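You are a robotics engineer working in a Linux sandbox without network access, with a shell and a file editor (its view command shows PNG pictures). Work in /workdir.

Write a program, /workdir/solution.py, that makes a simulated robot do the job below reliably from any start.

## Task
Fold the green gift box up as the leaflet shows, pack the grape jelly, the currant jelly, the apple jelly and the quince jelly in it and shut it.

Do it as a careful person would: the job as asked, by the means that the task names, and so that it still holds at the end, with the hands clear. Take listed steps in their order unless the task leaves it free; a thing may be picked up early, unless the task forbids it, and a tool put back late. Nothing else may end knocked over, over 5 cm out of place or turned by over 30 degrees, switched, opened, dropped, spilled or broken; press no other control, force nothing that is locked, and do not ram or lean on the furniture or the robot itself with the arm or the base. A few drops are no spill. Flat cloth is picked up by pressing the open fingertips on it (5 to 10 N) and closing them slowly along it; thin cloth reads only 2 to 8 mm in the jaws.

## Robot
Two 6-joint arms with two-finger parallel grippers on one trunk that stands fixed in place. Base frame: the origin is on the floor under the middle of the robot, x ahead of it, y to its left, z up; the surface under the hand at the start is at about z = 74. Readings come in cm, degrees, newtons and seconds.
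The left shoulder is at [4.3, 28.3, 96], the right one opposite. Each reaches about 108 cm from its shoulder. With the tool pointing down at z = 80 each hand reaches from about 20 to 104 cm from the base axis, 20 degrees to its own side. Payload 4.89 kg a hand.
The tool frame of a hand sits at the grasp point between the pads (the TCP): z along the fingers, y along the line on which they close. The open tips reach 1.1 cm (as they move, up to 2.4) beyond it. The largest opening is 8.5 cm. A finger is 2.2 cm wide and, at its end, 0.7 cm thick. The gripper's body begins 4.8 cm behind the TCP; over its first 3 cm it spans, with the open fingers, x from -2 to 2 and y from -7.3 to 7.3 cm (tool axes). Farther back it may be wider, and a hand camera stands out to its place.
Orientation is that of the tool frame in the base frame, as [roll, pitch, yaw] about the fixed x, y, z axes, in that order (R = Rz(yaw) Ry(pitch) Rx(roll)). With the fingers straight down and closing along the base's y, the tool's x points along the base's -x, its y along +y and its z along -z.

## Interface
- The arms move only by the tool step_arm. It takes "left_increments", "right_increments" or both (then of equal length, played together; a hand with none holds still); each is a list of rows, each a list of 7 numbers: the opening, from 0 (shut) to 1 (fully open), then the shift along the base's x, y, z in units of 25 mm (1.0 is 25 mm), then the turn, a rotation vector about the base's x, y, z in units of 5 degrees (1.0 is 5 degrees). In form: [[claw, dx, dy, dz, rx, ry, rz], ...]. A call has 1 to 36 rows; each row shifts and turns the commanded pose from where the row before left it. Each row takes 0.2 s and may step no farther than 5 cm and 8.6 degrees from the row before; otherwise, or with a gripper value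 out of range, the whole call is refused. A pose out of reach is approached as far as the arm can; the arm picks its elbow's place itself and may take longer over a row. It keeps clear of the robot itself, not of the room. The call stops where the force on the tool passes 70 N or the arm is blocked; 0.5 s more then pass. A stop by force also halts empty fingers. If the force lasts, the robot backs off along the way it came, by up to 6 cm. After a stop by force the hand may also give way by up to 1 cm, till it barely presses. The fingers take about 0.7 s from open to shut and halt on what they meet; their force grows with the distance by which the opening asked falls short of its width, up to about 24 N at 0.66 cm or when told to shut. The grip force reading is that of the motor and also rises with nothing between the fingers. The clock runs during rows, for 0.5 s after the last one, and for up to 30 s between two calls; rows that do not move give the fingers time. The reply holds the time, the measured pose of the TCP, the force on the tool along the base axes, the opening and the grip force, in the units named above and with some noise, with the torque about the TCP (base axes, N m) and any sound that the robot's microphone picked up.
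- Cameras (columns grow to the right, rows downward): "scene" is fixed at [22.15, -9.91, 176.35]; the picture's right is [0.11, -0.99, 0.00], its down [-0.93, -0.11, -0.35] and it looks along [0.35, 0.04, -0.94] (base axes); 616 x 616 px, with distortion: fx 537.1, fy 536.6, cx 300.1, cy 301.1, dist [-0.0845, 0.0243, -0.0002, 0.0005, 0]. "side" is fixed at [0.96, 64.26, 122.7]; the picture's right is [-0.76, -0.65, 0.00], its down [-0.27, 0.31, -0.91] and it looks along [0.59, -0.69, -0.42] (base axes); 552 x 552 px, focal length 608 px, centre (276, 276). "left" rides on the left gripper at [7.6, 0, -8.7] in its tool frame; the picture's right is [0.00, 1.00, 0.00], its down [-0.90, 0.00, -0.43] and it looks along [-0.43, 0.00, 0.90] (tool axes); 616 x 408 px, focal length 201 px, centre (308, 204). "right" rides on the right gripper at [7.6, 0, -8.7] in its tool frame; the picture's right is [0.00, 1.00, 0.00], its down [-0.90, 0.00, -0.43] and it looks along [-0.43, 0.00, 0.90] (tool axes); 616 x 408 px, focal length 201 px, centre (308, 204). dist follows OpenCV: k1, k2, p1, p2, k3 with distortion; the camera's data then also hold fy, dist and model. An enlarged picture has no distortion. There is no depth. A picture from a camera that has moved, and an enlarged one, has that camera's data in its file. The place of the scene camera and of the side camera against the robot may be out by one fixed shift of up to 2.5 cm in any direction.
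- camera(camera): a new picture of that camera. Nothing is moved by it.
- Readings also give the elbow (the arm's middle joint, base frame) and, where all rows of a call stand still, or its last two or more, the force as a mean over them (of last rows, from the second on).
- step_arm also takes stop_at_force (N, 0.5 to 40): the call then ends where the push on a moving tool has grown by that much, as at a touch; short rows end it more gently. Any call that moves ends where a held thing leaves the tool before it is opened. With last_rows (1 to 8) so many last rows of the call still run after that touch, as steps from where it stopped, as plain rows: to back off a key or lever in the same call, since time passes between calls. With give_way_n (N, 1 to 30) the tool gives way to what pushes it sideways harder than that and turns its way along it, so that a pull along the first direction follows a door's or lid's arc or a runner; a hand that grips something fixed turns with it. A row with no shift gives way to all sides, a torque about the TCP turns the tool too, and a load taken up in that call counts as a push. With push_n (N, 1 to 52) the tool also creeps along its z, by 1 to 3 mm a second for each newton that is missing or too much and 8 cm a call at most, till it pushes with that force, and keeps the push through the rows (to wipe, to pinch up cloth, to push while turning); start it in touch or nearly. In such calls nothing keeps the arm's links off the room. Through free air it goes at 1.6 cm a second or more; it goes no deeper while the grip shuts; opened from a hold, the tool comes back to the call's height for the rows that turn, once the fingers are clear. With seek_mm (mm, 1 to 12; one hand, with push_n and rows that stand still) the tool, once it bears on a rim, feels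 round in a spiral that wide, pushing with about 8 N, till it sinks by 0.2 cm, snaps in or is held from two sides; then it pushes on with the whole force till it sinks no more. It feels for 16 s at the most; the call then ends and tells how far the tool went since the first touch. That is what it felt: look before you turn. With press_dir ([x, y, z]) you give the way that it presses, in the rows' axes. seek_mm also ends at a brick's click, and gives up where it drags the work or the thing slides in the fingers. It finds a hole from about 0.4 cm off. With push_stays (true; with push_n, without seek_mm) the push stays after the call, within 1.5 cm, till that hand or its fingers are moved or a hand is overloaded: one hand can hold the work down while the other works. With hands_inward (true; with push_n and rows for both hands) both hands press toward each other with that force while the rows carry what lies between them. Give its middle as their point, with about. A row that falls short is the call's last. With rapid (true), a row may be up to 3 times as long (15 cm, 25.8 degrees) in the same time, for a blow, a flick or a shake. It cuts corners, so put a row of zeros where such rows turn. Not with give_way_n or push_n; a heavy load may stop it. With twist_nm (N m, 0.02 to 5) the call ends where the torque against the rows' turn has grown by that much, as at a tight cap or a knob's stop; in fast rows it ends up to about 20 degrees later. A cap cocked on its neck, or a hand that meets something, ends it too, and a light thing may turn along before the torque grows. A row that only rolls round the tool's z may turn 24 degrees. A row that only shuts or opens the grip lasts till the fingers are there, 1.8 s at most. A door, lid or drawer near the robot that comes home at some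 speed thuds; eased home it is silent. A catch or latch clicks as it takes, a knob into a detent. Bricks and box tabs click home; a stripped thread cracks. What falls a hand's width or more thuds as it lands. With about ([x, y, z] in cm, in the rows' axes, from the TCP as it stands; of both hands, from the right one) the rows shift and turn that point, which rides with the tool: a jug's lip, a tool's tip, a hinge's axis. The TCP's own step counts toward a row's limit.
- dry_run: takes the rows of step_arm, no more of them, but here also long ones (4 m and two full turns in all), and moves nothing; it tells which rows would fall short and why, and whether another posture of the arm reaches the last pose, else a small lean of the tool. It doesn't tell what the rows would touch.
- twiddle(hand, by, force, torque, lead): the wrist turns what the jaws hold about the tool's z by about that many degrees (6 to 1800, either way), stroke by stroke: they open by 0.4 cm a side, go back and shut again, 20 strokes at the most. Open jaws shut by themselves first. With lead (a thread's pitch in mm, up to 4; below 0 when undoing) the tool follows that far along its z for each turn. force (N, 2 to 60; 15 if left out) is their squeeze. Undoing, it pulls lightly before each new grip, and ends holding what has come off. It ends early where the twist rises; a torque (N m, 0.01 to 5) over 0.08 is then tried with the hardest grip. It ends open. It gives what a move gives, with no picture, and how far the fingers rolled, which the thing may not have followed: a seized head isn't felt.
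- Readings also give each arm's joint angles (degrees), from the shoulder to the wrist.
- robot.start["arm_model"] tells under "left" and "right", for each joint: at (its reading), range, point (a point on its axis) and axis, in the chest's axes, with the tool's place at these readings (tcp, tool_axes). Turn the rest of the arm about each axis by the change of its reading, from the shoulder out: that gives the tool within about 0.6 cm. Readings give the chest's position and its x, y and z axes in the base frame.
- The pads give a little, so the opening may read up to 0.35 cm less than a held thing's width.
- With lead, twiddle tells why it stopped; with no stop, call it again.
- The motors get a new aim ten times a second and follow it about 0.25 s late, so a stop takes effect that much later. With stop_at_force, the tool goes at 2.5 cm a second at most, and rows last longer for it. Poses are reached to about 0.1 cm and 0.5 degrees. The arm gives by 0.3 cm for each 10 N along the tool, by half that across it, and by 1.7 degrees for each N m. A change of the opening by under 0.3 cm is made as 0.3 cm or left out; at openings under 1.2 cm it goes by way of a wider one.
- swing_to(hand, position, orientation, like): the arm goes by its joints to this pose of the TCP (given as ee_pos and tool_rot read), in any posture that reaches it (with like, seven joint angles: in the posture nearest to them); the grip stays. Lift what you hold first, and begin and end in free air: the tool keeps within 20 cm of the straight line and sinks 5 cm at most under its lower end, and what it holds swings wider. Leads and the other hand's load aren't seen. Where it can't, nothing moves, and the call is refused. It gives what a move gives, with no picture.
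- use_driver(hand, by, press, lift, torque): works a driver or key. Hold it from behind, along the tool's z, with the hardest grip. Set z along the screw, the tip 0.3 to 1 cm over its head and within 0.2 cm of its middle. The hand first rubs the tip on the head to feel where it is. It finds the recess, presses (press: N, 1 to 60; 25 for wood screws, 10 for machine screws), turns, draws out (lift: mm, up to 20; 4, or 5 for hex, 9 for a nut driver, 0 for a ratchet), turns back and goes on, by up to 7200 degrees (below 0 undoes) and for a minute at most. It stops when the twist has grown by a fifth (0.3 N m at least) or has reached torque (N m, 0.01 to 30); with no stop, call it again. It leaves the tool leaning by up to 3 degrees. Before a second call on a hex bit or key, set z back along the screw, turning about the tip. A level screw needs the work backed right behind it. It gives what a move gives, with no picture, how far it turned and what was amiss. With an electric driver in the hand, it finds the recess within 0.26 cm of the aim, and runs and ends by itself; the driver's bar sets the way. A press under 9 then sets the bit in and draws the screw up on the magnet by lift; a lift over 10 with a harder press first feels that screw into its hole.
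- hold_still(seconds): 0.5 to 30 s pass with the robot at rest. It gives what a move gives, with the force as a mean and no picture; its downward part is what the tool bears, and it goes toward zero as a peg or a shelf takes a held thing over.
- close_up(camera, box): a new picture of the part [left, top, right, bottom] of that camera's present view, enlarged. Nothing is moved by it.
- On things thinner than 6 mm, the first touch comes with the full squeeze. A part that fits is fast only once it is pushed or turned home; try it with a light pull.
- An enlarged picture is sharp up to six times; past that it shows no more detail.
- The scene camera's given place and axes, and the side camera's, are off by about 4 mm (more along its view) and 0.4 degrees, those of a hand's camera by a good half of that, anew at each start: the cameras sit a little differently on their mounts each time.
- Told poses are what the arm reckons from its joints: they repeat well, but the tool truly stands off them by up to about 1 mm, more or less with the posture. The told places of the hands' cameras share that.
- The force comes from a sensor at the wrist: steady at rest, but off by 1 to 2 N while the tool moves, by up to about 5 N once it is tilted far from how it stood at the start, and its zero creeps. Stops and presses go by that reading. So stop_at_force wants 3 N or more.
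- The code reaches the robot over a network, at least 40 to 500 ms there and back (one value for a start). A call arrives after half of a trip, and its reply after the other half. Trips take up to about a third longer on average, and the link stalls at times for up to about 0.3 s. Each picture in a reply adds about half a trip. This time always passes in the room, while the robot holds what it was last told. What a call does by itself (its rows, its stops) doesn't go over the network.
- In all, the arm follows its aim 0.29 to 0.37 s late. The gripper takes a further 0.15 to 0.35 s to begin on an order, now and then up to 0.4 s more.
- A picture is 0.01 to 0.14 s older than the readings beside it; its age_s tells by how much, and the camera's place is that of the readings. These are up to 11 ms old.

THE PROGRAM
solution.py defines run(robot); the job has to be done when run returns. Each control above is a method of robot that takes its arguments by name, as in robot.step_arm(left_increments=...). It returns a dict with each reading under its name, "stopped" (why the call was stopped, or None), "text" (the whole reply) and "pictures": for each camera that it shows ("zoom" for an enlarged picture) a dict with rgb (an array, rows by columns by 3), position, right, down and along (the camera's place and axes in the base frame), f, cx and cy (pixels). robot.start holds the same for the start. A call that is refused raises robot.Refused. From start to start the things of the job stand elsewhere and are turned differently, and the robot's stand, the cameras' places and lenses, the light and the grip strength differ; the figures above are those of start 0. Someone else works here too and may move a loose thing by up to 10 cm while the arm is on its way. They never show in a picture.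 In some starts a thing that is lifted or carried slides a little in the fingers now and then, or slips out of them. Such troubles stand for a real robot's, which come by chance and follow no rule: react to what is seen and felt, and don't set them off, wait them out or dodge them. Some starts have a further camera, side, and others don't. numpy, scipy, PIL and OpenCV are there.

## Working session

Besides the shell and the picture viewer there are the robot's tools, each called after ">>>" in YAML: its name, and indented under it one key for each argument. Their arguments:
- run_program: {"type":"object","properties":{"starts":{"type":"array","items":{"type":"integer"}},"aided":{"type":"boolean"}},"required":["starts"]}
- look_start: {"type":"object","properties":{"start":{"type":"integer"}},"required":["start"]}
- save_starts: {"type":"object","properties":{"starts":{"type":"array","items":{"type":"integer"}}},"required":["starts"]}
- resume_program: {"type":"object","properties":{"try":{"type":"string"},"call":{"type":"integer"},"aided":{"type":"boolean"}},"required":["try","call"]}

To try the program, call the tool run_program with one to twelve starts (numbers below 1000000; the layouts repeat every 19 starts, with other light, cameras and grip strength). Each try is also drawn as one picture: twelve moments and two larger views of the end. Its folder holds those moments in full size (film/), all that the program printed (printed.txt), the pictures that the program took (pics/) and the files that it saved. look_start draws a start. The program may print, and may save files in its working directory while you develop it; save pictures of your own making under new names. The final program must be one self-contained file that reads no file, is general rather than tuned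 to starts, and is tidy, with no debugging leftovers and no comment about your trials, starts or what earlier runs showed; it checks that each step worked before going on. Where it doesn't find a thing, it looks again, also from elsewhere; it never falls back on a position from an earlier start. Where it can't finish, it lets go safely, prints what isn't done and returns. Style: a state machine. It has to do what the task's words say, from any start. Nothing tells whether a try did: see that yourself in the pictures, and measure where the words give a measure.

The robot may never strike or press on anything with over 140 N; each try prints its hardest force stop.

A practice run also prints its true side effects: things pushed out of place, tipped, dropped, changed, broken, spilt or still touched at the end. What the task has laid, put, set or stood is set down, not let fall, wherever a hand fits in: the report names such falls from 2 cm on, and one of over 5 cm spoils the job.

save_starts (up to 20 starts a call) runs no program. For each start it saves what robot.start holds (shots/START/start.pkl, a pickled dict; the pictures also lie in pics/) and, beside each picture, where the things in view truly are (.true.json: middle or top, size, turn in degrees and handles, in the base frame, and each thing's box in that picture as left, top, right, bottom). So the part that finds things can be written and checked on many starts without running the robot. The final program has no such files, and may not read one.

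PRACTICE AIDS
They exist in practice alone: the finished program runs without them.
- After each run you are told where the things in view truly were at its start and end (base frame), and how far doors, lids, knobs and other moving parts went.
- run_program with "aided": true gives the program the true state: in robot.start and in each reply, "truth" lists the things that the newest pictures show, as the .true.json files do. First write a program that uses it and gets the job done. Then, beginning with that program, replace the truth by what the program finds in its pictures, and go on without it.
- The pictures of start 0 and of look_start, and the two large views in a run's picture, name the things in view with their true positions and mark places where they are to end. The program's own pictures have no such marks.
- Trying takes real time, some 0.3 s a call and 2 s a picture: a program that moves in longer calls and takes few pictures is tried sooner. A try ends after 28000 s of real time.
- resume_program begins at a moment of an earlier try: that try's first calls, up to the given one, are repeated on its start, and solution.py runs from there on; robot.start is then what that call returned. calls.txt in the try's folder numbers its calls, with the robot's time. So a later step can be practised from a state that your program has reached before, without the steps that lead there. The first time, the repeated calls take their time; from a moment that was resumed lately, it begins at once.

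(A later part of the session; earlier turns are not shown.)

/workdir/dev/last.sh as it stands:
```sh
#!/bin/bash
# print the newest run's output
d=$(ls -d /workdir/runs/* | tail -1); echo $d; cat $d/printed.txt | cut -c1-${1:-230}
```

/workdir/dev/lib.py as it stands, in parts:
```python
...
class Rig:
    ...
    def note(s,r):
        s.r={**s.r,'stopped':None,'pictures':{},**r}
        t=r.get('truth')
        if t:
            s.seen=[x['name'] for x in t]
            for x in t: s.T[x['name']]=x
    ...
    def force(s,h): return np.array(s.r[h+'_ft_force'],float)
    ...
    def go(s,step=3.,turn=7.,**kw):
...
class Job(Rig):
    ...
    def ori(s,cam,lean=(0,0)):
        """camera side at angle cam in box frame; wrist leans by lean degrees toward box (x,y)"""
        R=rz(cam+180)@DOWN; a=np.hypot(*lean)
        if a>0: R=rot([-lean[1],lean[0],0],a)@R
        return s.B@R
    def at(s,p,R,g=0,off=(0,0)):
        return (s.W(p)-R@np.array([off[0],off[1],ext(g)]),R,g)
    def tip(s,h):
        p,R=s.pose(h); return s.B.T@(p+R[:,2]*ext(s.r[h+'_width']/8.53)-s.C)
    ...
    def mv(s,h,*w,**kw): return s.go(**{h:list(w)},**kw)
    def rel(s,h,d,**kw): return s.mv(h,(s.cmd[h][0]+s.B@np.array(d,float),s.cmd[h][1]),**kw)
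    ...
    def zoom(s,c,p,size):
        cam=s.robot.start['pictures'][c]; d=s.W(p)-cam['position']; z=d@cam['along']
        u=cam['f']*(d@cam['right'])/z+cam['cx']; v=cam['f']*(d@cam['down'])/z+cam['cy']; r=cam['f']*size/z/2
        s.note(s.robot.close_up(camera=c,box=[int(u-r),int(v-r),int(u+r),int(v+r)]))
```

>>> run_program:
  starts: [9]
  aided: true

```text
start 9: the program ran to its end; ended at 37 s after 25 calls; force stops 0; side effects: jelly box is still touched; picture: runs/008_start9/film.png
truly, at the start (base frame, cm): green gift box middle [74.7, -4.5, 74.1], turned -177.0 degrees; grape jelly middle [65.4, 17.2, 76.0], turned 47.0 degrees; green gift box inside top [74.7, -4.7, 74.3], turned -177.0 degrees; currant jelly middle [86.6, -45.1, 76.0], turned -155.0 degrees; apple jelly middle [78.8, 20.2, 76.0], turned 85.0 degrees; quince jelly middle [82.4, -37.7, 76.0], turned 5.0 degrees; green gift box inner wall middle [74.0, 11.2, 74.1], turned to -0.0 degrees (shut 90.0, open 0.0); green gift box right front ear middle [63.1, 5.0, 74.1], turned to -0.0 degrees (shut 90.0, open 0.0); green gift box wall top middle [74.2, 8.3, 74.1], turned to -0.0 degrees (shut 90.0, open 0.0); green gift box lid flap middle [76.0, -32.9, 74.1], turned to 0.0 degrees (shut 90.0, open 0.0); green gift box front wall middle [74.3, 5.4, 74.1], turned to -0.0 degrees (shut 90.0, open 0.0); green gift box right lid wing middle [65.5, -24.7, 74.1], turned to 0.0 degrees (shut 90.0, open 0.0); green gift box lid middle [75.6, -23.9, 74.1], turned to 0.0 degrees (shut 90.0, open 0.0); yellow round brick middle [64.5, -60.7, 75.2], turned -86.0 degrees; green gift box right side middle [63.5, -5.0, 74.1], turned to -0.0 degrees (shut 90.0, open 0.0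); green gift box left front ear middle [85.5, 6.0, 74.1], turned to -0.0 degrees (shut 90.0, open 0.0)
truly, at the end (base frame, cm): green gift box middle [75.3, -4.6, 74.1], turned -178.0 degrees; grape jelly middle [65.4, 17.2, 76.0], turned 47.0 degrees; green gift box inside top [75.3, -4.8, 74.3], turned -178.0 degrees; currant jelly middle [86.6, -45.1, 76.0], turned -155.0 degrees; apple jelly middle [78.8, 20.2, 76.0], turned 85.0 degrees; quince jelly middle [82.4, -37.7, 76.0], turned 5.0 degrees; green gift box right side middle [64.2, -5.1, 74.7], turned to 11.4 degrees (shut 90.0, open 0.0); green gift box back wall middle [75.7, -14.6, 74.2], turned to 0.0 degrees (shut 90.0, open 0.0); green gift box left side middle [86.5, -4.1, 74.2], turned to 0.0 degrees (shut 90.0, open 0.0); green gift box right front ear middle [63.7, 4.9, 74.7], turned to 0.0 degrees (shut 90.0, open 0.0); green gift box left back ear middle [86.9, -14.0, 74.2], turned to 0.0 degrees (shut 90.0, open 0.0); green gift box right back ear middle [64.6, -15.0, 74.7], turned to 0.0 degrees (shut 90.0, open 0.0); green gift box front wall middle [74.9, 5.4, 74.2], turned to 0.1 degrees (shut 90.0, open 0.0); green gift box left front ear middle [86.1, 5.9, 74.2], turned to 0.0 degrees (shut 90.0, open 0.0); green gift box wall top middle [74.8, 8.3, 74.2], turned to -0.0 degrees (shut 90.0, open 0.0); green gift box lid middle [76.2, -24.0, 74.2], turned to -0.0 degrees (shut 90.0, open 0.0)
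truly, parts that move: green gift box inner wall turns from 90 (shut) to 0 (open) degrees: -0 at the start, -0 to -0 on the way, -0 at the end; green gift box right front ear turns from 90 (shut) to 0 (open) degrees: -0 at the start, -0 to -0 on the way, 0 at the end; green gift box wall top turns from 90 (shut) to 0 (open) degrees: -0 at the start, -0 to -0 on the way, -0 at the end; green gift box lid flap turns from 90 (shut) to 0 (open) degrees: 0 at the start, 0 to 0 on the way, 0 at the end; green gift box front wall turns from 90 (shut) to 0 (open) degrees: -0 at the start, -0 to 0.1 on the way, 0.1 at the end; green gift box right lid wing turns from 90 (shut) to 0 (open) degrees: 0 at the start, 0 to 0 on the way, 0 at the end; green gift box lid turns from 90 (shut) to 0 (open) degrees: 0 at the start, 0 to 0 on the way, -0 at the end; green gift box right side turns from 90 (shut) to 0 (open) degrees: -0 at the start, -0 to 33.5 on the way, 11.4 at the end
0.07 -0.25 -0.11] [74.8, -4.5, 74.1]
in e [ 9.14 -1.03  0.25] d [-0.55 -0.    0.02] F [-0.6 -1.2  0.2] rad -0.6 tan -0.2 ang -0.0 edge z -0.00 tilt [-0.3 -0.6 -0.3] T [ 0.   -0.18 -0.15] [75.0, -4.6, 74.1]
in e [ 9.07 -1.01  0.25] d [-0.62 -0.02  0.02] F [-0.6 -1.2  0.2] rad -0.6 tan -0.2 ang 0.0 edge z 0.00 tilt [-0.3 -0.7 -0.4] T [ 0.05 -0.23 -0.16] [75.1, -4.6, 74.1]
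up e [ 9.02 -1.02  0.34] d [-0.59 -0.01  0.18] F [-0.6 -1.2  0.2] rad -0.6 tan -0.2 ang 1.0 edge z 0.09 tilt [-0.3 -0.5 -0.3] T [ 0.09 -0.14 -0.18] [75.1, -4.6, 74.1]
up e [ 8.97 -1.01  0.54] d [-0.56 -0.02  0.22] F [-0.6 -1.2  0.2] rad -0.6 tan -0.2 ang 3.5 edge z 0.31 tilt [-0.3 -0.5 -0.3] T [ 0.14 -0.21 -0.17] [75.1, -4.6, 74.1]
up e [ 8.9  -1.    0.88] d [-0.52 -0.03  0.13] F [-0.6 -1.2  0.2] rad -0.6 tan -0.3 ang 7.0 edge z 0.63 tilt [-0.3 -0.5 -0.3] T [ 0.06 -0.21 -0.16] [75.2, -4.6, 74.1]
up e [ 8.87 -0.99  1.  ] d [-0.52 -0.04  0.17] F [-0.6 -1.2  0.2] rad -0.6 tan -0.3 ang 8.5 edge z 0.76 tilt [-0.3 -0.4 -0.3] T [ 0.04 -0.2  -0.13] [75.2, -4.6, 74.1]
up e [ 8.84 -0.98  1.12] d [-0.52 -0.05  0.21] F [-0.6 -1.2  0.2] rad -0.6 tan -0.3 ang 10.0 edge z 0.89 tilt [-0.3 -0.4 -0.3] T [ 0.07 -0.12 -0.12] [75.2, -4.6, 74.1]
up e [ 8.77 -0.98  1.33] d [-0.49 -0.05  0.16] F [-0.6 -1.2  0.2] rad -0.5 tan -0.3 ang 12.4 edge z 1.10 tilt [-0.3 -0.4 -0.3] T [ 0.1  -0.25 -0.14] [75.2, -4.6, 74.1]
up e [ 8.7  -0.98  1.46] d [-0.47 -0.05  0.18] F [-0.6 -1.2  0.2] rad -0.5 tan -0.3 ang 13.9 edge z 1.23 tilt [-0.3 -0.3 -0.1] T [-0.   -0.24 -0.05] [75.2, -4.6, 74.1]
up e [ 8.64 -0.96  1.65] d [-0.46 -0.07  0.15] F [-0.6 -1.2  0.2] rad -0.5 tan -0.3 ang 16.0 edge z 1.41 tilt [-0.3 -0.3 -0.2] T [ 0.12 -0.18 -0.07] [75.3, -4.6, 74.1]
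up e [ 8.55 -0.97  1.88] d [-0.45 -0.06  0.15] F [-0.6 -1.2  0.2] rad -0.5 tan -0.4 ang 18.8 edge z 1.65 tilt [-0.3 -0.3 -0.2] T [ 0.03 -0.26 -0.11] [75.3, -4.6, 74.1]
up e [ 8.44 -0.95  2.14] d [-0.44 -0.08  0.12] F [-0.6 -1.2  0.2] rad -0.5 tan -0.4 ang 21.8 edge z 1.91 tilt [-0.3 -0.3 -0.1] T [ 0.04 -0.12 -0.05] [75.3, -4.6, 74.1]
up e [ 8.25 -0.95  2.52] d [-0.44 -0.08  0.1 ] F [-0.6 -1.2  0.2] rad -0.5 tan -0.4 ang 26.7 edge z 2.31 tilt [-0.3 -0.4 -0.1] T [ 0.1  -0.17 -0.04] [75.3, -4.6, 74.1]
up e [ 7.94 -0.94  3.03] d [-0.4  -0.08  0.  ] F [-0.6 -1.2  0.2] rad -0.4 tan -0.5 ang 33.5 edge z 2.83 tilt [-0.2 -0.4 -0.2] T [ 0.02 -0.19 -0.09] [75.3, -4.6, 74.1]
release  e [ 9.48 -1.02  2.98] F [-0.6 -0.7  0. ] Fo [ 4.1 -0.3 46.2] Rs=11 | [75.3, -4.6, 74.1] -178.0 t0 t=36.5
```

```bash
cd /workdir; dev/last.sh | head -24
```

```text
/workdir/runs/008_start9
push  e [-3.06  2.05  0.77] F [ 6.5 -0.4 34.1] Fo [-0.6 -1.3  0.2]  | [74.7, -4.5, 74.1] -177.0 t0 t=7.2 
C touch e [ 9.93 -1.03  0.25] d [0. 0. 0.] F [-0.6 -1.2  0.2] rad -0.6 tan -0.2 ang 0.0 edge z 0.00 tilt [-0.1 -0.   0.1] T [ 0.09 -0.02  0.  ] [74.8, -4.5, 74.1]
in e [ 9.41 -1.03  0.27] d [-0.08  0.   -0.02] F [-0.6 -1.2  0.2] rad -0.6 tan -0.2 ang 0.0 edge z 0.00 tilt [-0.2  0.1 -0. ] T [ 0.06 -0.03 -0.02] [74.8, -4.5, 74.1]
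in e [ 9.39 -1.03  0.25] d [-0.21  0.    0.  ] F [-0.6 -1.2  0.2] rad -0.6 tan -0.2 ang 0.0 edge z 0.00 tilt [-0.2 -0.1  0. ] T [ 0.1  -0.11 -0.03] [74.8, -4.5, 74.1]
in e [ 9.38 -1.02  0.26] d [-0.34 -0.01  0.01] F [-0.6 -1.2  0.2] rad -0.6 tan -0.2 ang -0.0 edge z -0.00 tilt [-0.2 -0.2 -0.1] T [ 0.07 -0.16 -0.05] [74.8, -4.5, 74.1]
in e [ 9.33 -1.04  0.25] d [-0.44  0.01  0.02] F [-0.6 -1.2  0.2] rad -0.6 tan -0.2 ang -0.0 edge z -0.00 tilt [-0.2 -0.5 -0.2] T [ 0.05 -0.24 -0.09] [74.8, -4.5, 74.1]
in e [ 9.28 -1.03  0.24] d [-0.54  0.01  0.03] F [-0.6 -1.2  0.2] rad -0.6 tan -0.2 ang 0.0 edge z 0.00 tilt [-0.2 -0.6 -0.3] T [ 0.07 -0.25 -0.11] [74.8, -4.5, 74.1]
in e [ 9.14 -1.03  0.25] d [-0.55 -0.    0.02] F [-0.6 -1.2  0.2] rad -0.6 tan -0.2 ang -0.0 edge z -0.00 tilt [-0.3 -0.6 -0.3] T [ 0.   -0.18 -0.15] [75.0, -4.6, 74.1]
in e [ 9.07 -1.01  0.25] d [-0.62 -0.02  0.02] F [-0.6 -1.2  0.2] rad -0.6 tan -0.2 ang 0.0 edge z 0.00 tilt [-0.3 -0.7 -0.4] T [ 0.05 -0.23 -0.16] [75.1, -4.6, 74.1]
up e [ 9.02 -1.02  0.34] d [-0.59 -0.01  0.18] F [-0.6 -1.2  0.2] rad -0.6 tan -0.2 ang 1.0 edge z 0.09 tilt [-0.3 -0.5 -0.3] T [ 0.09 -0.14 -0.18] [75.1, -4.6, 74.1]
up e [ 8.97 -1.01  0.54] d [-0.56 -0.02  0.22] F [-0.6 -1.2  0.2] rad -0.6 tan -0.2 ang 3.5 edge z 0.31 tilt [-0.3 -0.5 -0.3] T [ 0.14 -0.21 -0.17] [75.1, -4.6, 74.1]
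up e [ 8.9  -1.    0.88] d [-0.52 -0.03  0.13] F [-0.6 -1.2  0.2] rad -0.6 tan -0.3 ang 7.0 edge z 0.63 tilt [-0.3 -0.5 -0.3] T [ 0.06 -0.21 -0.16] [75.2, -4.6, 74.1]
up e [ 8.87 -0.99  1.  ] d [-0.52 -0.04  0.17] F [-0.6 -1.2  0.2] rad -0.6 tan -0.3 ang 8.5 edge z 0.76 tilt [-0.3 -0.4 -0.3] T [ 0.04 -0.2  -0.13] [75.2, -4.6, 74.1]
up e [ 8.84 -0.98  1.12] d [-0.52 -0.05  0.21] F [-0.6 -1.2  0.2] rad -0.6 tan -0.3 ang 10.0 edge z 0.89 tilt [-0.3 -0.4 -0.3] T [ 0.07 -0.12 -0.12] [75.2, -4.6, 74.1]
up e [ 8.77 -0.98  1.33] d [-0.49 -0.05  0.16] F [-0.6 -1.2  0.2] rad -0.5 tan -0.3 ang 12.4 edge z 1.10 tilt [-0.3 -0.4 -0.3] T [ 0.1  -0.25 -0.14] [75.2, -4.6, 74.1]
up e [ 8.7  -0.98  1.46] d [-0.47 -0.05  0.18] F [-0.6 -1.2  0.2] rad -0.5 tan -0.3 ang 13.9 edge z 1.23 tilt [-0.3 -0.3 -0.1] T [-0.   -0.24 -0.05] [75.2, -4.6, 74.1]
up e [ 8.64 -0.96  1.65] d [-0.46 -0.07  0.15] F [-0.6 -1.2  0.2] rad -0.5 tan -0.3 ang 16.0 edge z 1.41 tilt [-0.3 -0.3 -0.2] T [ 0.12 -0.18 -0.07] [75.3, -4.6, 74.1]
up e [ 8.55 -0.97  1.88] d [-0.45 -0.06  0.15] F [-0.6 -1.2  0.2] rad -0.5 tan -0.4 ang 18.8 edge z 1.65 tilt [-0.3 -0.3 -0.2] T [ 0.03 -0.26 -0.11] [75.3, -4.6, 74.1]
up e [ 8.44 -0.95  2.14] d [-0.44 -0.08  0.12] F [-0.6 -1.2  0.2] rad -0.5 tan -0.4 ang 21.8 edge z 1.91 tilt [-0.3 -0.3 -0.1] T [ 0.04 -0.12 -0.05] [75.3, -4.6, 74.1]
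up e [ 8.25 -0.95  2.52] d [-0.44 -0.08  0.1 ] F [-0.6 -1.2  0.2] rad -0.5 tan -0.4 ang 26.7 edge z 2.31 tilt [-0.3 -0.4 -0.1] T [ 0.1  -0.17 -0.04] [75.3, -4.6, 74.1]
up e [ 7.94 -0.94  3.03] d [-0.4  -0.08  0.  ] F [-0.6 -1.2  0.2] rad -0.4 tan -0.5 ang 33.5 edge z 2.83 tilt [-0.2 -0.4 -0.2] T [ 0.02 -0.19 -0.09] [75.3, -4.6, 74.1]
release  e [ 9.48 -1.02  2.98] F [-0.6 -0.7  0. ] Fo [ 4.1 -0.3 46.2] Rs=11 | [75.3, -4.6, 74.1] -178.0 t0 t=36.5 
```

```bash
cd /workdir
python3 - <<'EOF'
s=open('/workdir/dev/lib.py').read()
s=s.replace("s.r={**s.r,'stopped':None,'pictures':{},**r}","s.r={**{k:v for k,v in s.r.items() if 'mean' not in k},'stopped':None,'pictures':{},**r}")
open('/workdir/dev/lib.py','w').write(s)
EOF
cat > dev/e7.py <<'EOF'
def run(robot):
    g=Job(robot); F,L=g.F,g.L
    RH=g.ori(90,(0,32)); R=g.ori(0); off=(-1.1,0)
    g.go(**{L:[g.at((-3,2,2),RH,.8)],F:[g.at((15.6,-1,2),R,0)]},step=4.5,turn=8.5)
    g.mv(L,g.at((-3,2,-1),RH,.8),stop_at_force=5,step=.5)
    g.rel(L,(0,0,-.9),step=.3); g.show('push',L)
    def show(tag):
        f=g.B.T@g.force(F); a=g.T['green gift box right side']['now']; c,s=np.cos(np.radians(a)),np.sin(np.radians(a))
        print(f"{tag} e {g.tip(F)} F {f.round(1)} rad {f[0]*c+f[2]*s:.1f} tan {f[0]*s-f[2]*c:.1f} ang {a} {g.T['green gift box']['centre']} H {g.tip(L)} {(g.B.T@g.force(L)).round(1)}")
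        return a
    g.mv(F,g.at((14.5,-1,-1),R,0,off),stop_at_force=4,step=.3); show('touch')
    g.rel(F,(-1.2,0,0),step=.3); show('in')
    for i in range(3):
        f=(g.B.T@g.force(F))[0]
        if f>17: break
        g.rel(F,(-(19-f)/35,0,0),step=.2); show('in')
    p0=g.cmd[F][0].copy(); e0=g.tip(F)[0]-1.1; hx=e0-5.1
    P=lambda a,r:(p0+g.B@[r*np.cos(np.radians(a))-4.55,0,r*np.sin(np.radians(a))],R)
    g.mv(F,*[P(a,4.55) for a in (3,6,9,12)]); show('up')
    g.mv(F,*[P(a,4.55) for a in (16,20,24)]); show('up')
    g.mv(F,*[P(a,4.6) for a in (30,36,42)]); show('up')
    g.mv(F,*[P(a,4.65) for a in (48,55)]); show('up')
    g.mv(F,P(62,4.45),P(70,4.2)); show('up')
    g.mv(F,P(80,4.0),P(88,4.0)); show('up')
    g.mv(F,P(70,4.0),P(50,4.6)); show('back')
    for top in (100,115,130):
        g.mv(F,*[P(a,3.9) for a in np.linspace(70,top,5)]); show('up')
        g.mv(F,*[P(a,3.9) for a in np.linspace(top,70,4)[1:]],P(55,4.6)); show('back')
    g.note(robot.hold_still(seconds=5)); show('wait')
    g.zoom('side',(8,0,6),30)
EOF
cat dev/lib.py dev/e7.py > solution.py
```

```text
(no output)
```

>>> run_program:
  starts: [9]
  aided: true

```text
start 9: the program ran to its end; ended at 42 s after 23 calls; force stops 0; side effects: jelly box is still touched; picture: runs/009_start9/film.png
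truly, at the start (base frame, cm): green gift box middle [74.7, -4.5, 74.1], turned -177.0 degrees; grape jelly middle [65.4, 17.2, 76.0], turned 47.0 degrees; green gift box inside top [74.7, -4.7, 74.3], turned -177.0 degrees; currant jelly middle [86.6, -45.1, 76.0], turned -155.0 degrees; apple jelly middle [78.8, 20.2, 76.0], turned 85.0 degrees; quince jelly middle [82.4, -37.7, 76.0], turned 5.0 degrees; green gift box inner wall middle [74.0, 11.2, 74.1], turned to -0.0 degrees (shut 90.0, open 0.0); green gift box right front ear middle [63.1, 5.0, 74.1], turned to -0.0 degrees (shut 90.0, open 0.0); green gift box wall top middle [74.2, 8.3, 74.1], turned to -0.0 degrees (shut 90.0, open 0.0); green gift box lid flap middle [76.0, -32.9, 74.1], turned to 0.0 degrees (shut 90.0, open 0.0); green gift box front wall middle [74.3, 5.4, 74.1], turned to -0.0 degrees (shut 90.0, open 0.0); green gift box right lid wing middle [65.5, -24.7, 74.1], turned to 0.0 degrees (shut 90.0, open 0.0); green gift box lid middle [75.6, -23.9, 74.1], turned to 0.0 degrees (shut 90.0, open 0.0); yellow round brick middle [64.5, -60.7, 75.2], turned -86.0 degrees; green gift box right side middle [63.5, -5.0, 74.1], turned to -0.0 degrees (shut 90.0, open 0.0); green gift box left front ear middle [85.5, 6.0, 74.1], turned to -0.0 degrees (shut 90.0, open 0.0)
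truly, at the end (base frame, cm): green gift box middle [76.6, -4.6, 74.1], turned -179.0 degrees; grape jelly middle [65.4, 17.2, 76.0], turned 47.0 degrees; green gift box inside top [76.6, -4.8, 74.3], turned -179.0 degrees; currant jelly middle [86.6, -45.1, 76.0], turned -155.0 degrees; apple jelly middle [78.8, 20.2, 76.0], turned 85.0 degrees; quince jelly middle [82.4, -37.7, 76.0], turned 5.0 degrees; green gift box right side middle [65.4, -4.8, 74.2], turned to 0.8 degrees (shut 90.0, open 0.0); green gift box back wall middle [76.7, -14.6, 74.1], turned to 0.0 degrees (shut 90.0, open 0.0); green gift box left side middle [87.8, -4.5, 74.2], turned to 0.0 degrees (shut 90.0, open 0.0); green gift box right front ear middle [65.3, 5.2, 74.2], turned to 0.0 degrees (shut 90.0, open 0.0); green gift box right back ear middle [65.5, -14.7, 74.2], turned to 0.0 degrees (shut 90.0, open 0.0); green gift box left back ear middle [87.9, -14.4, 74.2], turned to 0.0 degrees (shut 90.0, open 0.0); green gift box front wall middle [76.5, 5.4, 74.2], turned to 0.0 degrees (shut 90.0, open 0.0); green gift box wall top middle [76.4, 8.2, 74.2], turned to -0.0 degrees (shut 90.0, open 0.0); green gift box left front ear middle [87.7, 5.5, 74.2], turned to 0.0 degrees (shut 90.0, open 0.0); green gift box lid middle [76.8, -24.1, 74.1], turned to -0.0 degrees (shut 90.0, open 0.0)
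truly, parts that move: green gift box inner wall turns from 90 (shut) to 0 (open) degrees: -0 at the start, -0 to -0 on the way, -0 at the end; green gift box right front ear turns from 90 (shut) to 0 (open) degrees: -0 at the start, -0 to -0 on the way, 0 at the end; green gift box wall top turns from 90 (shut) to 0 (open) degrees: -0 at the start, -0 to -0 on the way, -0 at the end; green gift box lid flap turns from 90 (shut) to 0 (open) degrees: 0 at the start, 0 to 0 on the way, 0 at the end; green gift box front wall turns from 90 (shut) to 0 (open) degrees: -0 at the start, -0 to -0 on the way, 0 at the end; green gift box right lid wing turns from 90 (shut) to 0 (open) degrees: 0 at the start, 0 to 0 on the way, 0 at the end; green gift box lid turns from 90 (shut) to 0 (open) degrees: 0 at the start, 0 to 0 on the way, -0 at the end; green gift box right side turns from 90 (shut) to 0 (open) degrees: -0 at the start, -0 to 0.8 on the way, 0.8 at the end
push  e [-2.99  2.04  0.77] F [ 4.6 -0.8 15.8] Fo [-0.7 -1.2  0.3]  | [74.7, -4.5, 74.1] -177.0 t0 t=6.5 
touch e [15.54 -1.01 -0.  ] F [-0.7 -0.5  0.8] rad -0.7 tan -0.8 ang 0.0 [74.7, -4.5, 74.1] H [-2.98  2.03  0.81] [2.8 0.7 2.8]
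in e [14.33 -0.99 -0.02] F [ 2.4 -0.4  1.4] rad 2.4 tan -1.4 ang -0.0 [75.2, -4.6, 74.1] H [-3.02  2.04  0.81] [0.7 0.9 2.6]
in e [13.89 -0.99 -0.  ] F [ 3.3 -0.6  0.9] rad 3.3 tan -0.9 ang -0.0 [75.6, -4.6, 74.1] H [-3.01  2.03  0.81] [0.7 0.7 2.5]
in e [13.41 -0.97  0.04] F [ 3.3 -0.8  0.8] rad 3.3 tan -0.8 ang -0.0 [76.1, -4.6, 74.1] H [-3.03  2.06  0.8 ] [0.1 1.  2.8]
in e [12.94 -1.02  0.02] F [ 3.1 -0.7 -0.5] rad 3.1 tan 0.5 ang 0.0 [76.6, -4.6, 74.1] H [-3.05  2.08  0.82] [0.2 0.6 2.8]
up e [12.8  -1.05  0.86] F [-0.9 -0.1  0.3] rad -0.9 tan -0.3 ang 0.8 [76.6, -4.6, 74.1] H [-3.04  2.07  0.82] [0.6 0.7 3.2]
up e [12.48 -1.04  1.78] F [ 0.1 -0.1 -0.2] rad 0.1 tan 0.2 ang 0.8 [76.6, -4.6, 74.1] H [-3.04  2.07  0.82] [0.6 0.2 3.2]
up e [11.8  -1.03  3.03] F [-0.6 -0.1 -0.6] rad -0.6 tan 0.6 ang 0.8 [76.6, -4.6, 74.1] H [-3.04  2.07  0.82] [0.7 0.4 3. ]
up e [11.05 -1.01  3.71] F [-0.1 -0.6  0.7] rad -0.1 tan -0.7 ang 0.8 [76.6, -4.6, 74.1] H [-3.04  2.07  0.82] [1.3 0.5 3.2]
up e [ 9.84 -1.07  3.91] F [-0.2 -0.2  0.2] rad -0.2 tan -0.2 ang 0.8 [76.6, -4.6, 74.1] H [-3.04  2.07  0.82] [0.6 0.8 3.1]
up e [ 8.53 -1.04  3.97] F [-0.3 -1.3  0. ] rad -0.3 tan -0.0 ang 0.8 [76.6, -4.6, 74.1] H [-3.04  2.07  0.82] [1.2 0.7 3.2]
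back e [11.36 -1.07  3.47] F [-1.1 -0.2  0.1] rad -1.1 tan -0.1 ang 0.8 [76.6, -4.6, 74.1] H [-3.03  2.07  0.82] [0.9 0.7 3.2]
up e [ 7.73 -1.04  3.77] F [-0.8 -0.1  0.7] rad -0.8 tan -0.7 ang 0.8 [76.6, -4.6, 74.1] H [-3.02  2.07  0.82] [1.5 0.5 3.2]
back e [10.97 -1.08  3.7 ] F [-0.4  0.   0.4] rad -0.4 tan -0.4 ang 0.8 [76.6, -4.6, 74.1] H [-3.02  2.07  0.82] [1.1 0.7 3.2]
up e [ 6.79 -1.06  3.44] F [-0.4  0.   0.4] rad -0.4 tan -0.4 ang 0.8 [76.6, -4.6, 74.1] H [-3.02  2.07  0.82] [1.4 0.6 3.3]
back e [11.03 -1.08  3.71] F [-0.3 -0.9  0.1] rad -0.3 tan -0.1 ang 0.8 [76.6, -4.6, 74.1] H [-3.02  2.07  0.82] [1.2 0.5 3.5]
up e [ 5.92 -1.06  2.89] F [-0.5 -0.4  0.5] rad -0.5 tan -0.5 ang 0.8 [76.6, -4.6, 74.1] H [-3.02  2.07  0.82] [1.7 0.6 3. ]
back e [10.98 -1.1   3.69] F [-0.8 -1.  -0.4] rad -0.8 tan 0.4 ang 0.8 [76.6, -4.6, 74.1] H [-3.02  2.07  0.82] [1.4 0.5 2.8]
wait e [10.99 -1.09  3.68] F [-0.7 -1.  -0.2] rad -0.7 tan 0.2 ang 0.8 [76.6, -4.6, 74.1] H [-3.02  2.07  0.82] [1.6 0.4 3. ]
```

```bash
cd /workdir
sed -i "s/g.rel(L,(0,0,-.9),step=.3); g.show('push',L)/g.mv(L,*[g.cmd[L]]*3,push_n=48,push_stays=True,press_dir=[0,0,-1]); g.show('push',L)/" dev/e7.py; cat dev/lib.py dev/e7.py > solution.py
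```

```text
(no output)
```

>>> run_program:
  starts: [9]
  aided: true

```text
start 9: the program ran to its end; ended at 42 s after 23 calls; force stops 0; side effects: jelly box is still touched; picture: runs/010_start9/film.png
truly, at the start (base frame, cm): green gift box middle [74.7, -4.5, 74.1], turned -177.0 degrees; grape jelly middle [65.4, 17.2, 76.0], turned 47.0 degrees; green gift box inside top [74.7, -4.7, 74.3], turned -177.0 degrees; currant jelly middle [86.6, -45.1, 76.0], turned -155.0 degrees; apple jelly middle [78.8, 20.2, 76.0], turned 85.0 degrees; quince jelly middle [82.4, -37.7, 76.0], turned 5.0 degrees; green gift box inner wall middle [74.0, 11.2, 74.1], turned to -0.0 degrees (shut 90.0, open 0.0); green gift box right front ear middle [63.1, 5.0, 74.1], turned to -0.0 degrees (shut 90.0, open 0.0); green gift box wall top middle [74.2, 8.3, 74.1], turned to -0.0 degrees (shut 90.0, open 0.0); green gift box lid flap middle [76.0, -32.9, 74.1], turned to 0.0 degrees (shut 90.0, open 0.0); green gift box front wall middle [74.3, 5.4, 74.1], turned to -0.0 degrees (shut 90.0, open 0.0); green gift box right lid wing middle [65.5, -24.7, 74.1], turned to 0.0 degrees (shut 90.0, open 0.0); green gift box lid middle [75.6, -23.9, 74.1], turned to 0.0 degrees (shut 90.0, open 0.0); yellow round brick middle [64.5, -60.7, 75.2], turned -86.0 degrees; green gift box right side middle [63.5, -5.0, 74.1], turned to -0.0 degrees (shut 90.0, open 0.0); green gift box left front ear middle [85.5, 6.0, 74.1], turned to -0.0 degrees (shut 90.0, open 0.0)
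truly, at the end (base frame, cm): green gift box middle [75.1, -4.6, 74.1], turned -177.0 degrees; grape jelly middle [65.4, 17.2, 76.0], turned 47.0 degrees; green gift box inside top [75.1, -4.7, 74.3], turned -177.0 degrees; currant jelly middle [86.6, -45.1, 76.0], turned -155.0 degrees; apple jelly middle [78.8, 20.2, 76.0], turned 85.0 degrees; quince jelly middle [82.4, -37.7, 76.0], turned 5.0 degrees; green gift box right side middle [65.4, -5.0, 76.5], turned to 65.5 degrees (shut 90.0, open 0.0); green gift box back wall middle [75.6, -14.5, 74.1], turned to 0.0 degrees (shut 90.0, open 0.0); green gift box left side middle [86.3, -4.0, 74.1], turned to 0.0 degrees (shut 90.0, open 0.0); green gift box right front ear middle [65.0, 5.0, 76.5], turned to 0.0 degrees (shut 90.0, open 0.0); green gift box left back ear middle [86.8, -13.9, 74.2], turned to 0.0 degrees (shut 90.0, open 0.0); green gift box right back ear middle [65.9, -14.9, 76.5], turned to 0.0 degrees (shut 90.0, open 0.0); green gift box front wall middle [74.7, 5.4, 74.2], turned to -0.0 degrees (shut 90.0, open 0.0); green gift box left front ear middle [85.9, 6.0, 74.2], turned to -0.0 degrees (shut 90.0, open 0.0); green gift box wall top middle [74.5, 8.3, 74.2], turned to -0.0 degrees (shut 90.0, open 0.0); green gift box lid middle [76.1, -24.0, 74.2], turned to -0.0 degrees (shut 90.0, open 0.0)
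truly, parts that move: green gift box inner wall turns from 90 (shut) to 0 (open) degrees: -0 at the start, -0 to -0 on the way, -0 at the end; green gift box right front ear turns from 90 (shut) to 0 (open) degrees: -0 at the start, -0 to -0 on the way, 0 at the end; green gift box wall top turns from 90 (shut) to 0 (open) degrees: -0 at the start, -0 to -0 on the way, -0 at the end; green gift box lid flap turns from 90 (shut) to 0 (open) degrees: 0 at the start, 0 to 0 on the way, 0 at the end; green gift box front wall turns from 90 (shut) to 0 (open) degrees: -0 at the start, -0 to -0 on the way, -0 at the end; green gift box right lid wing turns from 90 (shut) to 0 (open) degrees: 0 at the start, 0 to 0 on the way, 0 at the end; green gift box lid turns from 90 (shut) to 0 (open) degrees: 0 at the start, 0 to 0 on the way, -0 at the end; green gift box right side turns from 90 (shut) to 0 (open) degrees: -0 at the start, -0 to 131.2 on the way, 65.5 at the end
.2  0.1]  | [74.7, -4.5, 74.1] -177.0 t0 t=7.2 
touch e [15.6  -0.99 -0.  ] F [-0.4  0.2  1.9] rad -0.4 tan -1.9 ang 0.0 [74.7, -4.5, 74.1] H [-3.09  2.04  0.75] [ 8.4 -0.8 45.6]
in e [14.78 -0.98 -0.01] F [10.9 -0.9  3.7] rad 10.9 tan -3.7 ang -0.0 [74.8, -4.5, 74.1] H [-3.1   2.05  0.75] [ 6.6 -2.  45.9]
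in e [14.74 -0.98 -0.01] F [16.1 -1.9  4.8] rad 16.1 tan -4.8 ang -0.0 [74.8, -4.5, 74.1] H [-3.1   2.05  0.75] [ 5.8 -2.8 46.9]
in e [14.71 -0.99  0.01] F [16.4 -1.8  4.8] rad 16.4 tan -4.8 ang -0.0 [74.8, -4.5, 74.1] H [-3.11  2.06  0.75] [ 5.5 -3.1 47.6]
in e [14.67 -1.    0.01] F [16.3 -2.   4.6] rad 16.3 tan -4.6 ang -0.0 [74.9, -4.5, 74.1] H [-3.14  2.07  0.75] [ 5.8 -0.7 47.2]
up e [14.54 -1.02  0.65] F [14.7 -0.7 -1. ] rad 14.4 tan 2.8 ang 7.2 [74.9, -4.5, 74.1] H [-3.21  2.08  0.73] [ 4.8 -1.3 47.6]
up e [14.28 -1.02  1.65] F [15.8 -2.3  0.8] rad 15.2 tan 4.3 ang 18.7 [75.0, -4.5, 74.1] H [-3.24  2.08  0.73] [ 4.4 -0.7 47.4]
up e [13.4  -0.98  3.23] F [15.2 -2.5  6.8] rad 16.1 tan 4.0 ang 38.2 [75.0, -4.6, 74.1] H [-3.25  2.09  0.73] [ 4.8 -0.5 46.7]
up e [12.53 -0.94  4.09] F [11.8  0.9  9.1] rad 14.4 tan 3.6 ang 51.8 [75.1, -4.6, 74.1] H [-3.26  2.09  0.73] [ 4.7 -0.7 46.8]
up e [11.15 -0.95  4.84] F [10.9 -1.3 20.1] rad 22.6 tan 3.4 ang 70.0 [75.1, -4.6, 74.1] H [-3.25  2.09  0.73] [ 4.8 -0.9 46. ]
up e [ 9.48 -0.92  5.16] F [ 3.8 -2.3 23.7] rad 23.8 tan 3.3 ang 88.8 [75.1, -4.6, 74.1] H [-3.26  2.08  0.73] [ 5.1 -0.8 46.1]
back e [12.6  -0.94  3.98] F [ 9.5  0.8 10.5] rad 14.1 tan 0.5 ang 50.1 [75.1, -4.6, 74.1] H [-3.26  2.08  0.73] [ 5.5 -1.1 46.3]
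up e [ 8.53 -0.88  5.1 ] F [-0.6 -1.3 23.7] rad 23.5 tan 3.3 ang 99.4 [75.1, -4.6, 74.1] H [-3.25  2.08  0.73] [ 5.5 -0.8 46.6]
back e [12.3  -0.93  4.19] F [ 6.8  0.8 11.9] rad 13.6 tan -1.4 ang 54.4 [75.1, -4.6, 74.1] H [-3.26  2.08  0.73] [ 5.5 -0.7 46.6]
up e [ 7.31 -0.9   4.78] F [-6.3  2.7 22.9] rad 23.5 tan 3.3 ang 113.4 [75.1, -4.6, 74.1] H [-3.25  2.08  0.73] [ 6.  -0.8 46.8]
back e [12.29 -0.94  4.21] F [ 7.6  0.8 10.9] rad 13.3 tan -0.2 ang 54.4 [75.1, -4.6, 74.1] H [-3.26  2.08  0.73] [ 5.8 -1.1 46.3]
up e [ 6.97 -1.05  3.05] F [ 1.5 -0.6  2.4] rad 0.8 tan 2.7 ang 131.2 [75.1, -4.6, 74.1] H [-3.27  2.08  0.73] [ 5.9 -1.  46.2]
back e [12.06 -1.05  3.79] F [-0.5 -0.8  0.4] rad 0.1 tan -0.7 ang 65.5 [75.1, -4.6, 74.1] H [-3.27  2.07  0.72] [ 6.3 -0.6 47.2]
wait e [12.12 -1.08  3.76] F [-0.4 -0.4  0. ] rad -0.2 tan -0.4 ang 65.5 [75.1, -4.6, 74.1] H [-3.28  2.07  0.72] [ 5.7 -0.6 46.8]
```

```bash
cd /workdir; tail -3 runs/010_start9/calls.txt; cat > dev/e8.py <<'EOF'
def run(robot):
    g=Job(robot); F,L=g.F,g.L; R=g.ori(0); off=(-1.1,0)
    def show(tag):
        f=g.B.T@g.force(F); a=g.T['green gift box right side']['now']; c,s=np.cos(np.radians(a)),np.sin(np.radians(a))
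        print(f"{tag} {g.r['stopped']} e {g.tip(F)} F {f.round(1)} rad {f[0]*c+f[2]*s:.1f} tan {f[0]*s-f[2]*c:.1f} ang {a} {g.T['green gift box']['centre']} t={g.r['time']}")
    def P(a,r=3.8,y=-3.5,o=.14):
        a=np.radians(a); return g.at((8.65+r*np.cos(a)+o*np.sin(a),y,.14+r*np.sin(a)-o*np.cos(a)),R,0,off)
    out=g.at((12,-3.5,3.5),R,0,off)
    g.mv(F,out); show('start')
    for top,dwell in ((130,0),(130,10),(150,0),(165,0),(178,0),(178,5)):
        g.mv(F,*[P(a) for a in np.linspace(85,top,6)]); show('up')
        if dwell: g.note(robot.hold_still(seconds=dwell)); show('dwell')
        g.mv(F,*[P(a) for a in np.linspace(top,90,4)[1:]],out); show('back')
    g.note(robot.hold_still(seconds=5)); show('wait')
EOF
cat dev/lib.py dev/e8.py > solution.py
```

```text
21 35.7 s step_arm
22 41.4 s hold_still
23 41.6 s close_up
```

>>> resume_program:
  try: "010_start9"
  call: 22
  aided: true

```text
start 9: the program ran to its end; ended at 90 s after 16 calls; force stops 0; side effects: jelly box is still touched; picture: runs/011_start9/film.png
truly, at the start (base frame, cm): green gift box middle [74.7, -4.5, 74.1], turned -177.0 degrees; grape jelly middle [65.4, 17.2, 76.0], turned 47.0 degrees; green gift box inside top [74.7, -4.7, 74.3], turned -177.0 degrees; currant jelly middle [86.6, -45.1, 76.0], turned -155.0 degrees; apple jelly middle [78.8, 20.2, 76.0], turned 85.0 degrees; quince jelly middle [82.4, -37.7, 76.0], turned 5.0 degrees; green gift box inner wall middle [74.0, 11.2, 74.1], turned to -0.0 degrees (shut 90.0, open 0.0); green gift box right front ear middle [63.1, 5.0, 74.1], turned to -0.0 degrees (shut 90.0, open 0.0); green gift box wall top middle [74.2, 8.3, 74.1], turned to -0.0 degrees (shut 90.0, open 0.0); green gift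 box lid flap middle [76.0, -32.9, 74.1], turned to 0.0 degrees (shut 90.0, open 0.0); green gift box front wall middle [74.3, 5.4, 74.1], turned to -0.0 degrees (shut 90.0, open 0.0); green gift box right lid wing middle [65.5, -24.7, 74.1], turned to 0.0 degrees (shut 90.0, open 0.0); green gift box lid middle [75.6, -23.9, 74.1], turned to 0.0 degrees (shut 90.0, open 0.0); yellow round brick middle [64.5, -60.7, 75.2], turned -86.0 degrees; green gift box right side middle [63.5, -5.0, 74.1], turned to -0.0 degrees (shut 90.0, open 0.0); green gift box left front ear middle [85.5, 6.0, 74.1], turned to -0.0 degrees (shut 90.0, open 0.0)
truly, at the end (base frame, cm): green gift box middle [75.3, -4.6, 74.1], turned -177.0 degrees; grape jelly middle [65.4, 17.2, 76.0], turned 47.0 degrees; green gift box inside top [75.4, -4.8, 74.3], turned -177.0 degrees; currant jelly middle [86.6, -45.1, 76.0], turned -155.0 degrees; apple jelly middle [78.8, 20.2, 76.0], turned 85.0 degrees; quince jelly middle [82.4, -37.7, 76.0], turned 5.0 degrees; green gift box right side middle [67.0, -5.1, 76.7], turned to 95.8 degrees (shut 90.0, open 0.0); green gift box right front ear middle [64.4, 4.0, 76.9], turned to -44.4 degrees (shut 90.0, open 0.0); green gift box back wall middle [75.9, -14.6, 74.1], turned to 0.0 degrees (shut 90.0, open 0.0); green gift box left side middle [86.5, -4.0, 74.1], turned to 0.0 degrees (shut 90.0, open 0.0); green gift box left back ear middle [87.1, -13.9, 74.2], turned to 0.0 degrees (shut 90.0, open 0.0); green gift box front wall middle [74.8, 5.3, 74.2], turned to -0.0 degrees (shut 90.0, open 0.0); green gift box right back ear middle [65.5, -14.3, 76.9], turned to -44.4 degrees (shut 90.0, open 0.0); green gift box left front ear middle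 [86.0, 6.0, 74.2], turned to -0.0 degrees (shut 90.0, open 0.0); green gift box wall top middle [74.6, 8.2, 74.2], turned to -0.0 degrees (shut 90.0, open 0.0); green gift box lid middle [76.4, -24.0, 74.2], turned to -0.0 degrees (shut 90.0, open 0.0)
truly, parts that move: green gift box inner wall turns from 90 (shut) to 0 (open) degrees: -0 at the start, -0 to -0 on the way, -0 at the end; green gift box right front ear turns from 90 (shut) to 0 (open) degrees: -0 at the start, -78.9 to -0 on the way, -44.4 at the end; green gift box wall top turns from 90 (shut) to 0 (open) degrees: -0 at the start, -0 to -0 on the way, -0 at the end; green gift box lid flap turns from 90 (shut) to 0 (open) degrees: 0 at the start, 0 to 0 on the way, 0 at the end; green gift box front wall turns from 90 (shut) to 0 (open) degrees: -0 at the start, -0 to -0 on the way, -0 at the end; green gift box right lid wing turns from 90 (shut) to 0 (open) degrees: 0 at the start, 0 to 0 on the way, 0 at the end; green gift box lid turns from 90 (shut) to 0 (open) degrees: 0 at the start, 0 to 0 on the way, -0 at the end; green gift box right side turns from 90 (shut) to 0 (open) degrees: -0 at the start, -0 to 161.6 on the way, 95.8 at the end
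start None e [12.99 -3.42  3.42] F [-0.5  0.1  1.1] rad 0.8 tan -0.9 ang 65.5 [75.1, -4.6, 74.1] t=43.4
up None e [ 7.36 -3.44  3.06] F [ 2.7  0.5 -0.1] rad -1.9 tan 2.0 ang 130.6 [75.2, -4.6, 74.1] t=45.5
back None e [12.97 -3.47  3.42] F [-0.7  0.3 -0.1] rad -0.3 tan -0.6 ang 69.0 [75.2, -4.6, 74.1] t=47.4
up None e [ 7.3  -3.46  3.04] F [ 2.5 -0.8  1.1] rad -0.8 tan 2.6 ang 131.3 [75.2, -4.6, 74.1] t=49.5
dwell None e [ 7.28 -3.45  3.05] F [ 1.  -1.   1.4] rad 0.4 tan 1.6 ang 131.0 [75.2, -4.6, 74.1] t=60.2
back None e [12.92 -3.44  3.42] F [-0.9  0.1  1.1] rad 0.9 tan -1.1 ang 77.7 [75.2, -4.6, 74.1] t=62.1
up None e [ 6.74 -3.44  2.4 ] F [15.3 -2.8 11.2] rad -5.6 tan 18.1 ang 143.3 [75.2, -4.6, 74.1] t=64.2
back None e [12.93 -3.51  3.36] F [-0.2 -0.4  0.6] rad 0.6 tan -0.3 ang 80.6 [75.2, -4.6, 74.1] t=66.1
up None e [ 6.46 -3.51  2.08] F [20.  -4.8 22.3] rad -6.0 tan 29.3 ang 149.7 [75.3, -4.6, 74.1] t=68.2
back None e [12.92 -3.47  3.35] F [-1.1 -0.   0.6] rad 0.5 tan -1.2 ang 84.0 [75.3, -4.6, 74.1] t=70.1
up None e [ 6.14 -3.5   1.39] F [17.8 -5.3 25. ] rad -8.9 tan 29.4 ang 161.4 [75.3, -4.6, 74.1] t=72.2
back None e [12.94 -3.47  3.32] F [-0.8 -0.5 -0.3] rad -0.3 tan -0.8 ang 88.1 [75.3, -4.6, 74.1] t=74.1
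up None e [ 6.09 -3.47  1.38] F [18.8 -5.9 25.7] rad -9.7 tan 30.3 ang 161.6 [75.3, -4.6, 74.1] t=76.2
dwell None e [ 6.05 -3.44  1.38] F [17.9 -5.  25.4] rad -8.9 tan 29.7 ang 161.6 [75.3, -4.6, 74.1] t=81.9
back None e [12.91 -3.5   3.41] F [-0.9 -1.1  0.1] rad 0.2 tan -0.8 ang 95.8 [75.3, -4.6, 74.1] t=83.8
wait None e [12.91 -3.51  3.41] F [-1.  -1.2  0.3] rad 0.4 tan -0.9 ang 95.8 [75.3, -4.6, 74.1] t=89.5
```

```bash
cd /workdir
sed -i 's/((130,0),(130,10),(150,0),(165,0),(178,0),(178,5))/((131,15),(131,15),(131,15),(131,30))/' dev/e8.py; sed -i 's/seconds=5)); show(.wait.)/seconds=20)); show("wait")/' dev/e8.py; cat dev/lib.py dev/e8.py > solution.py
```

```text
(no output)
```

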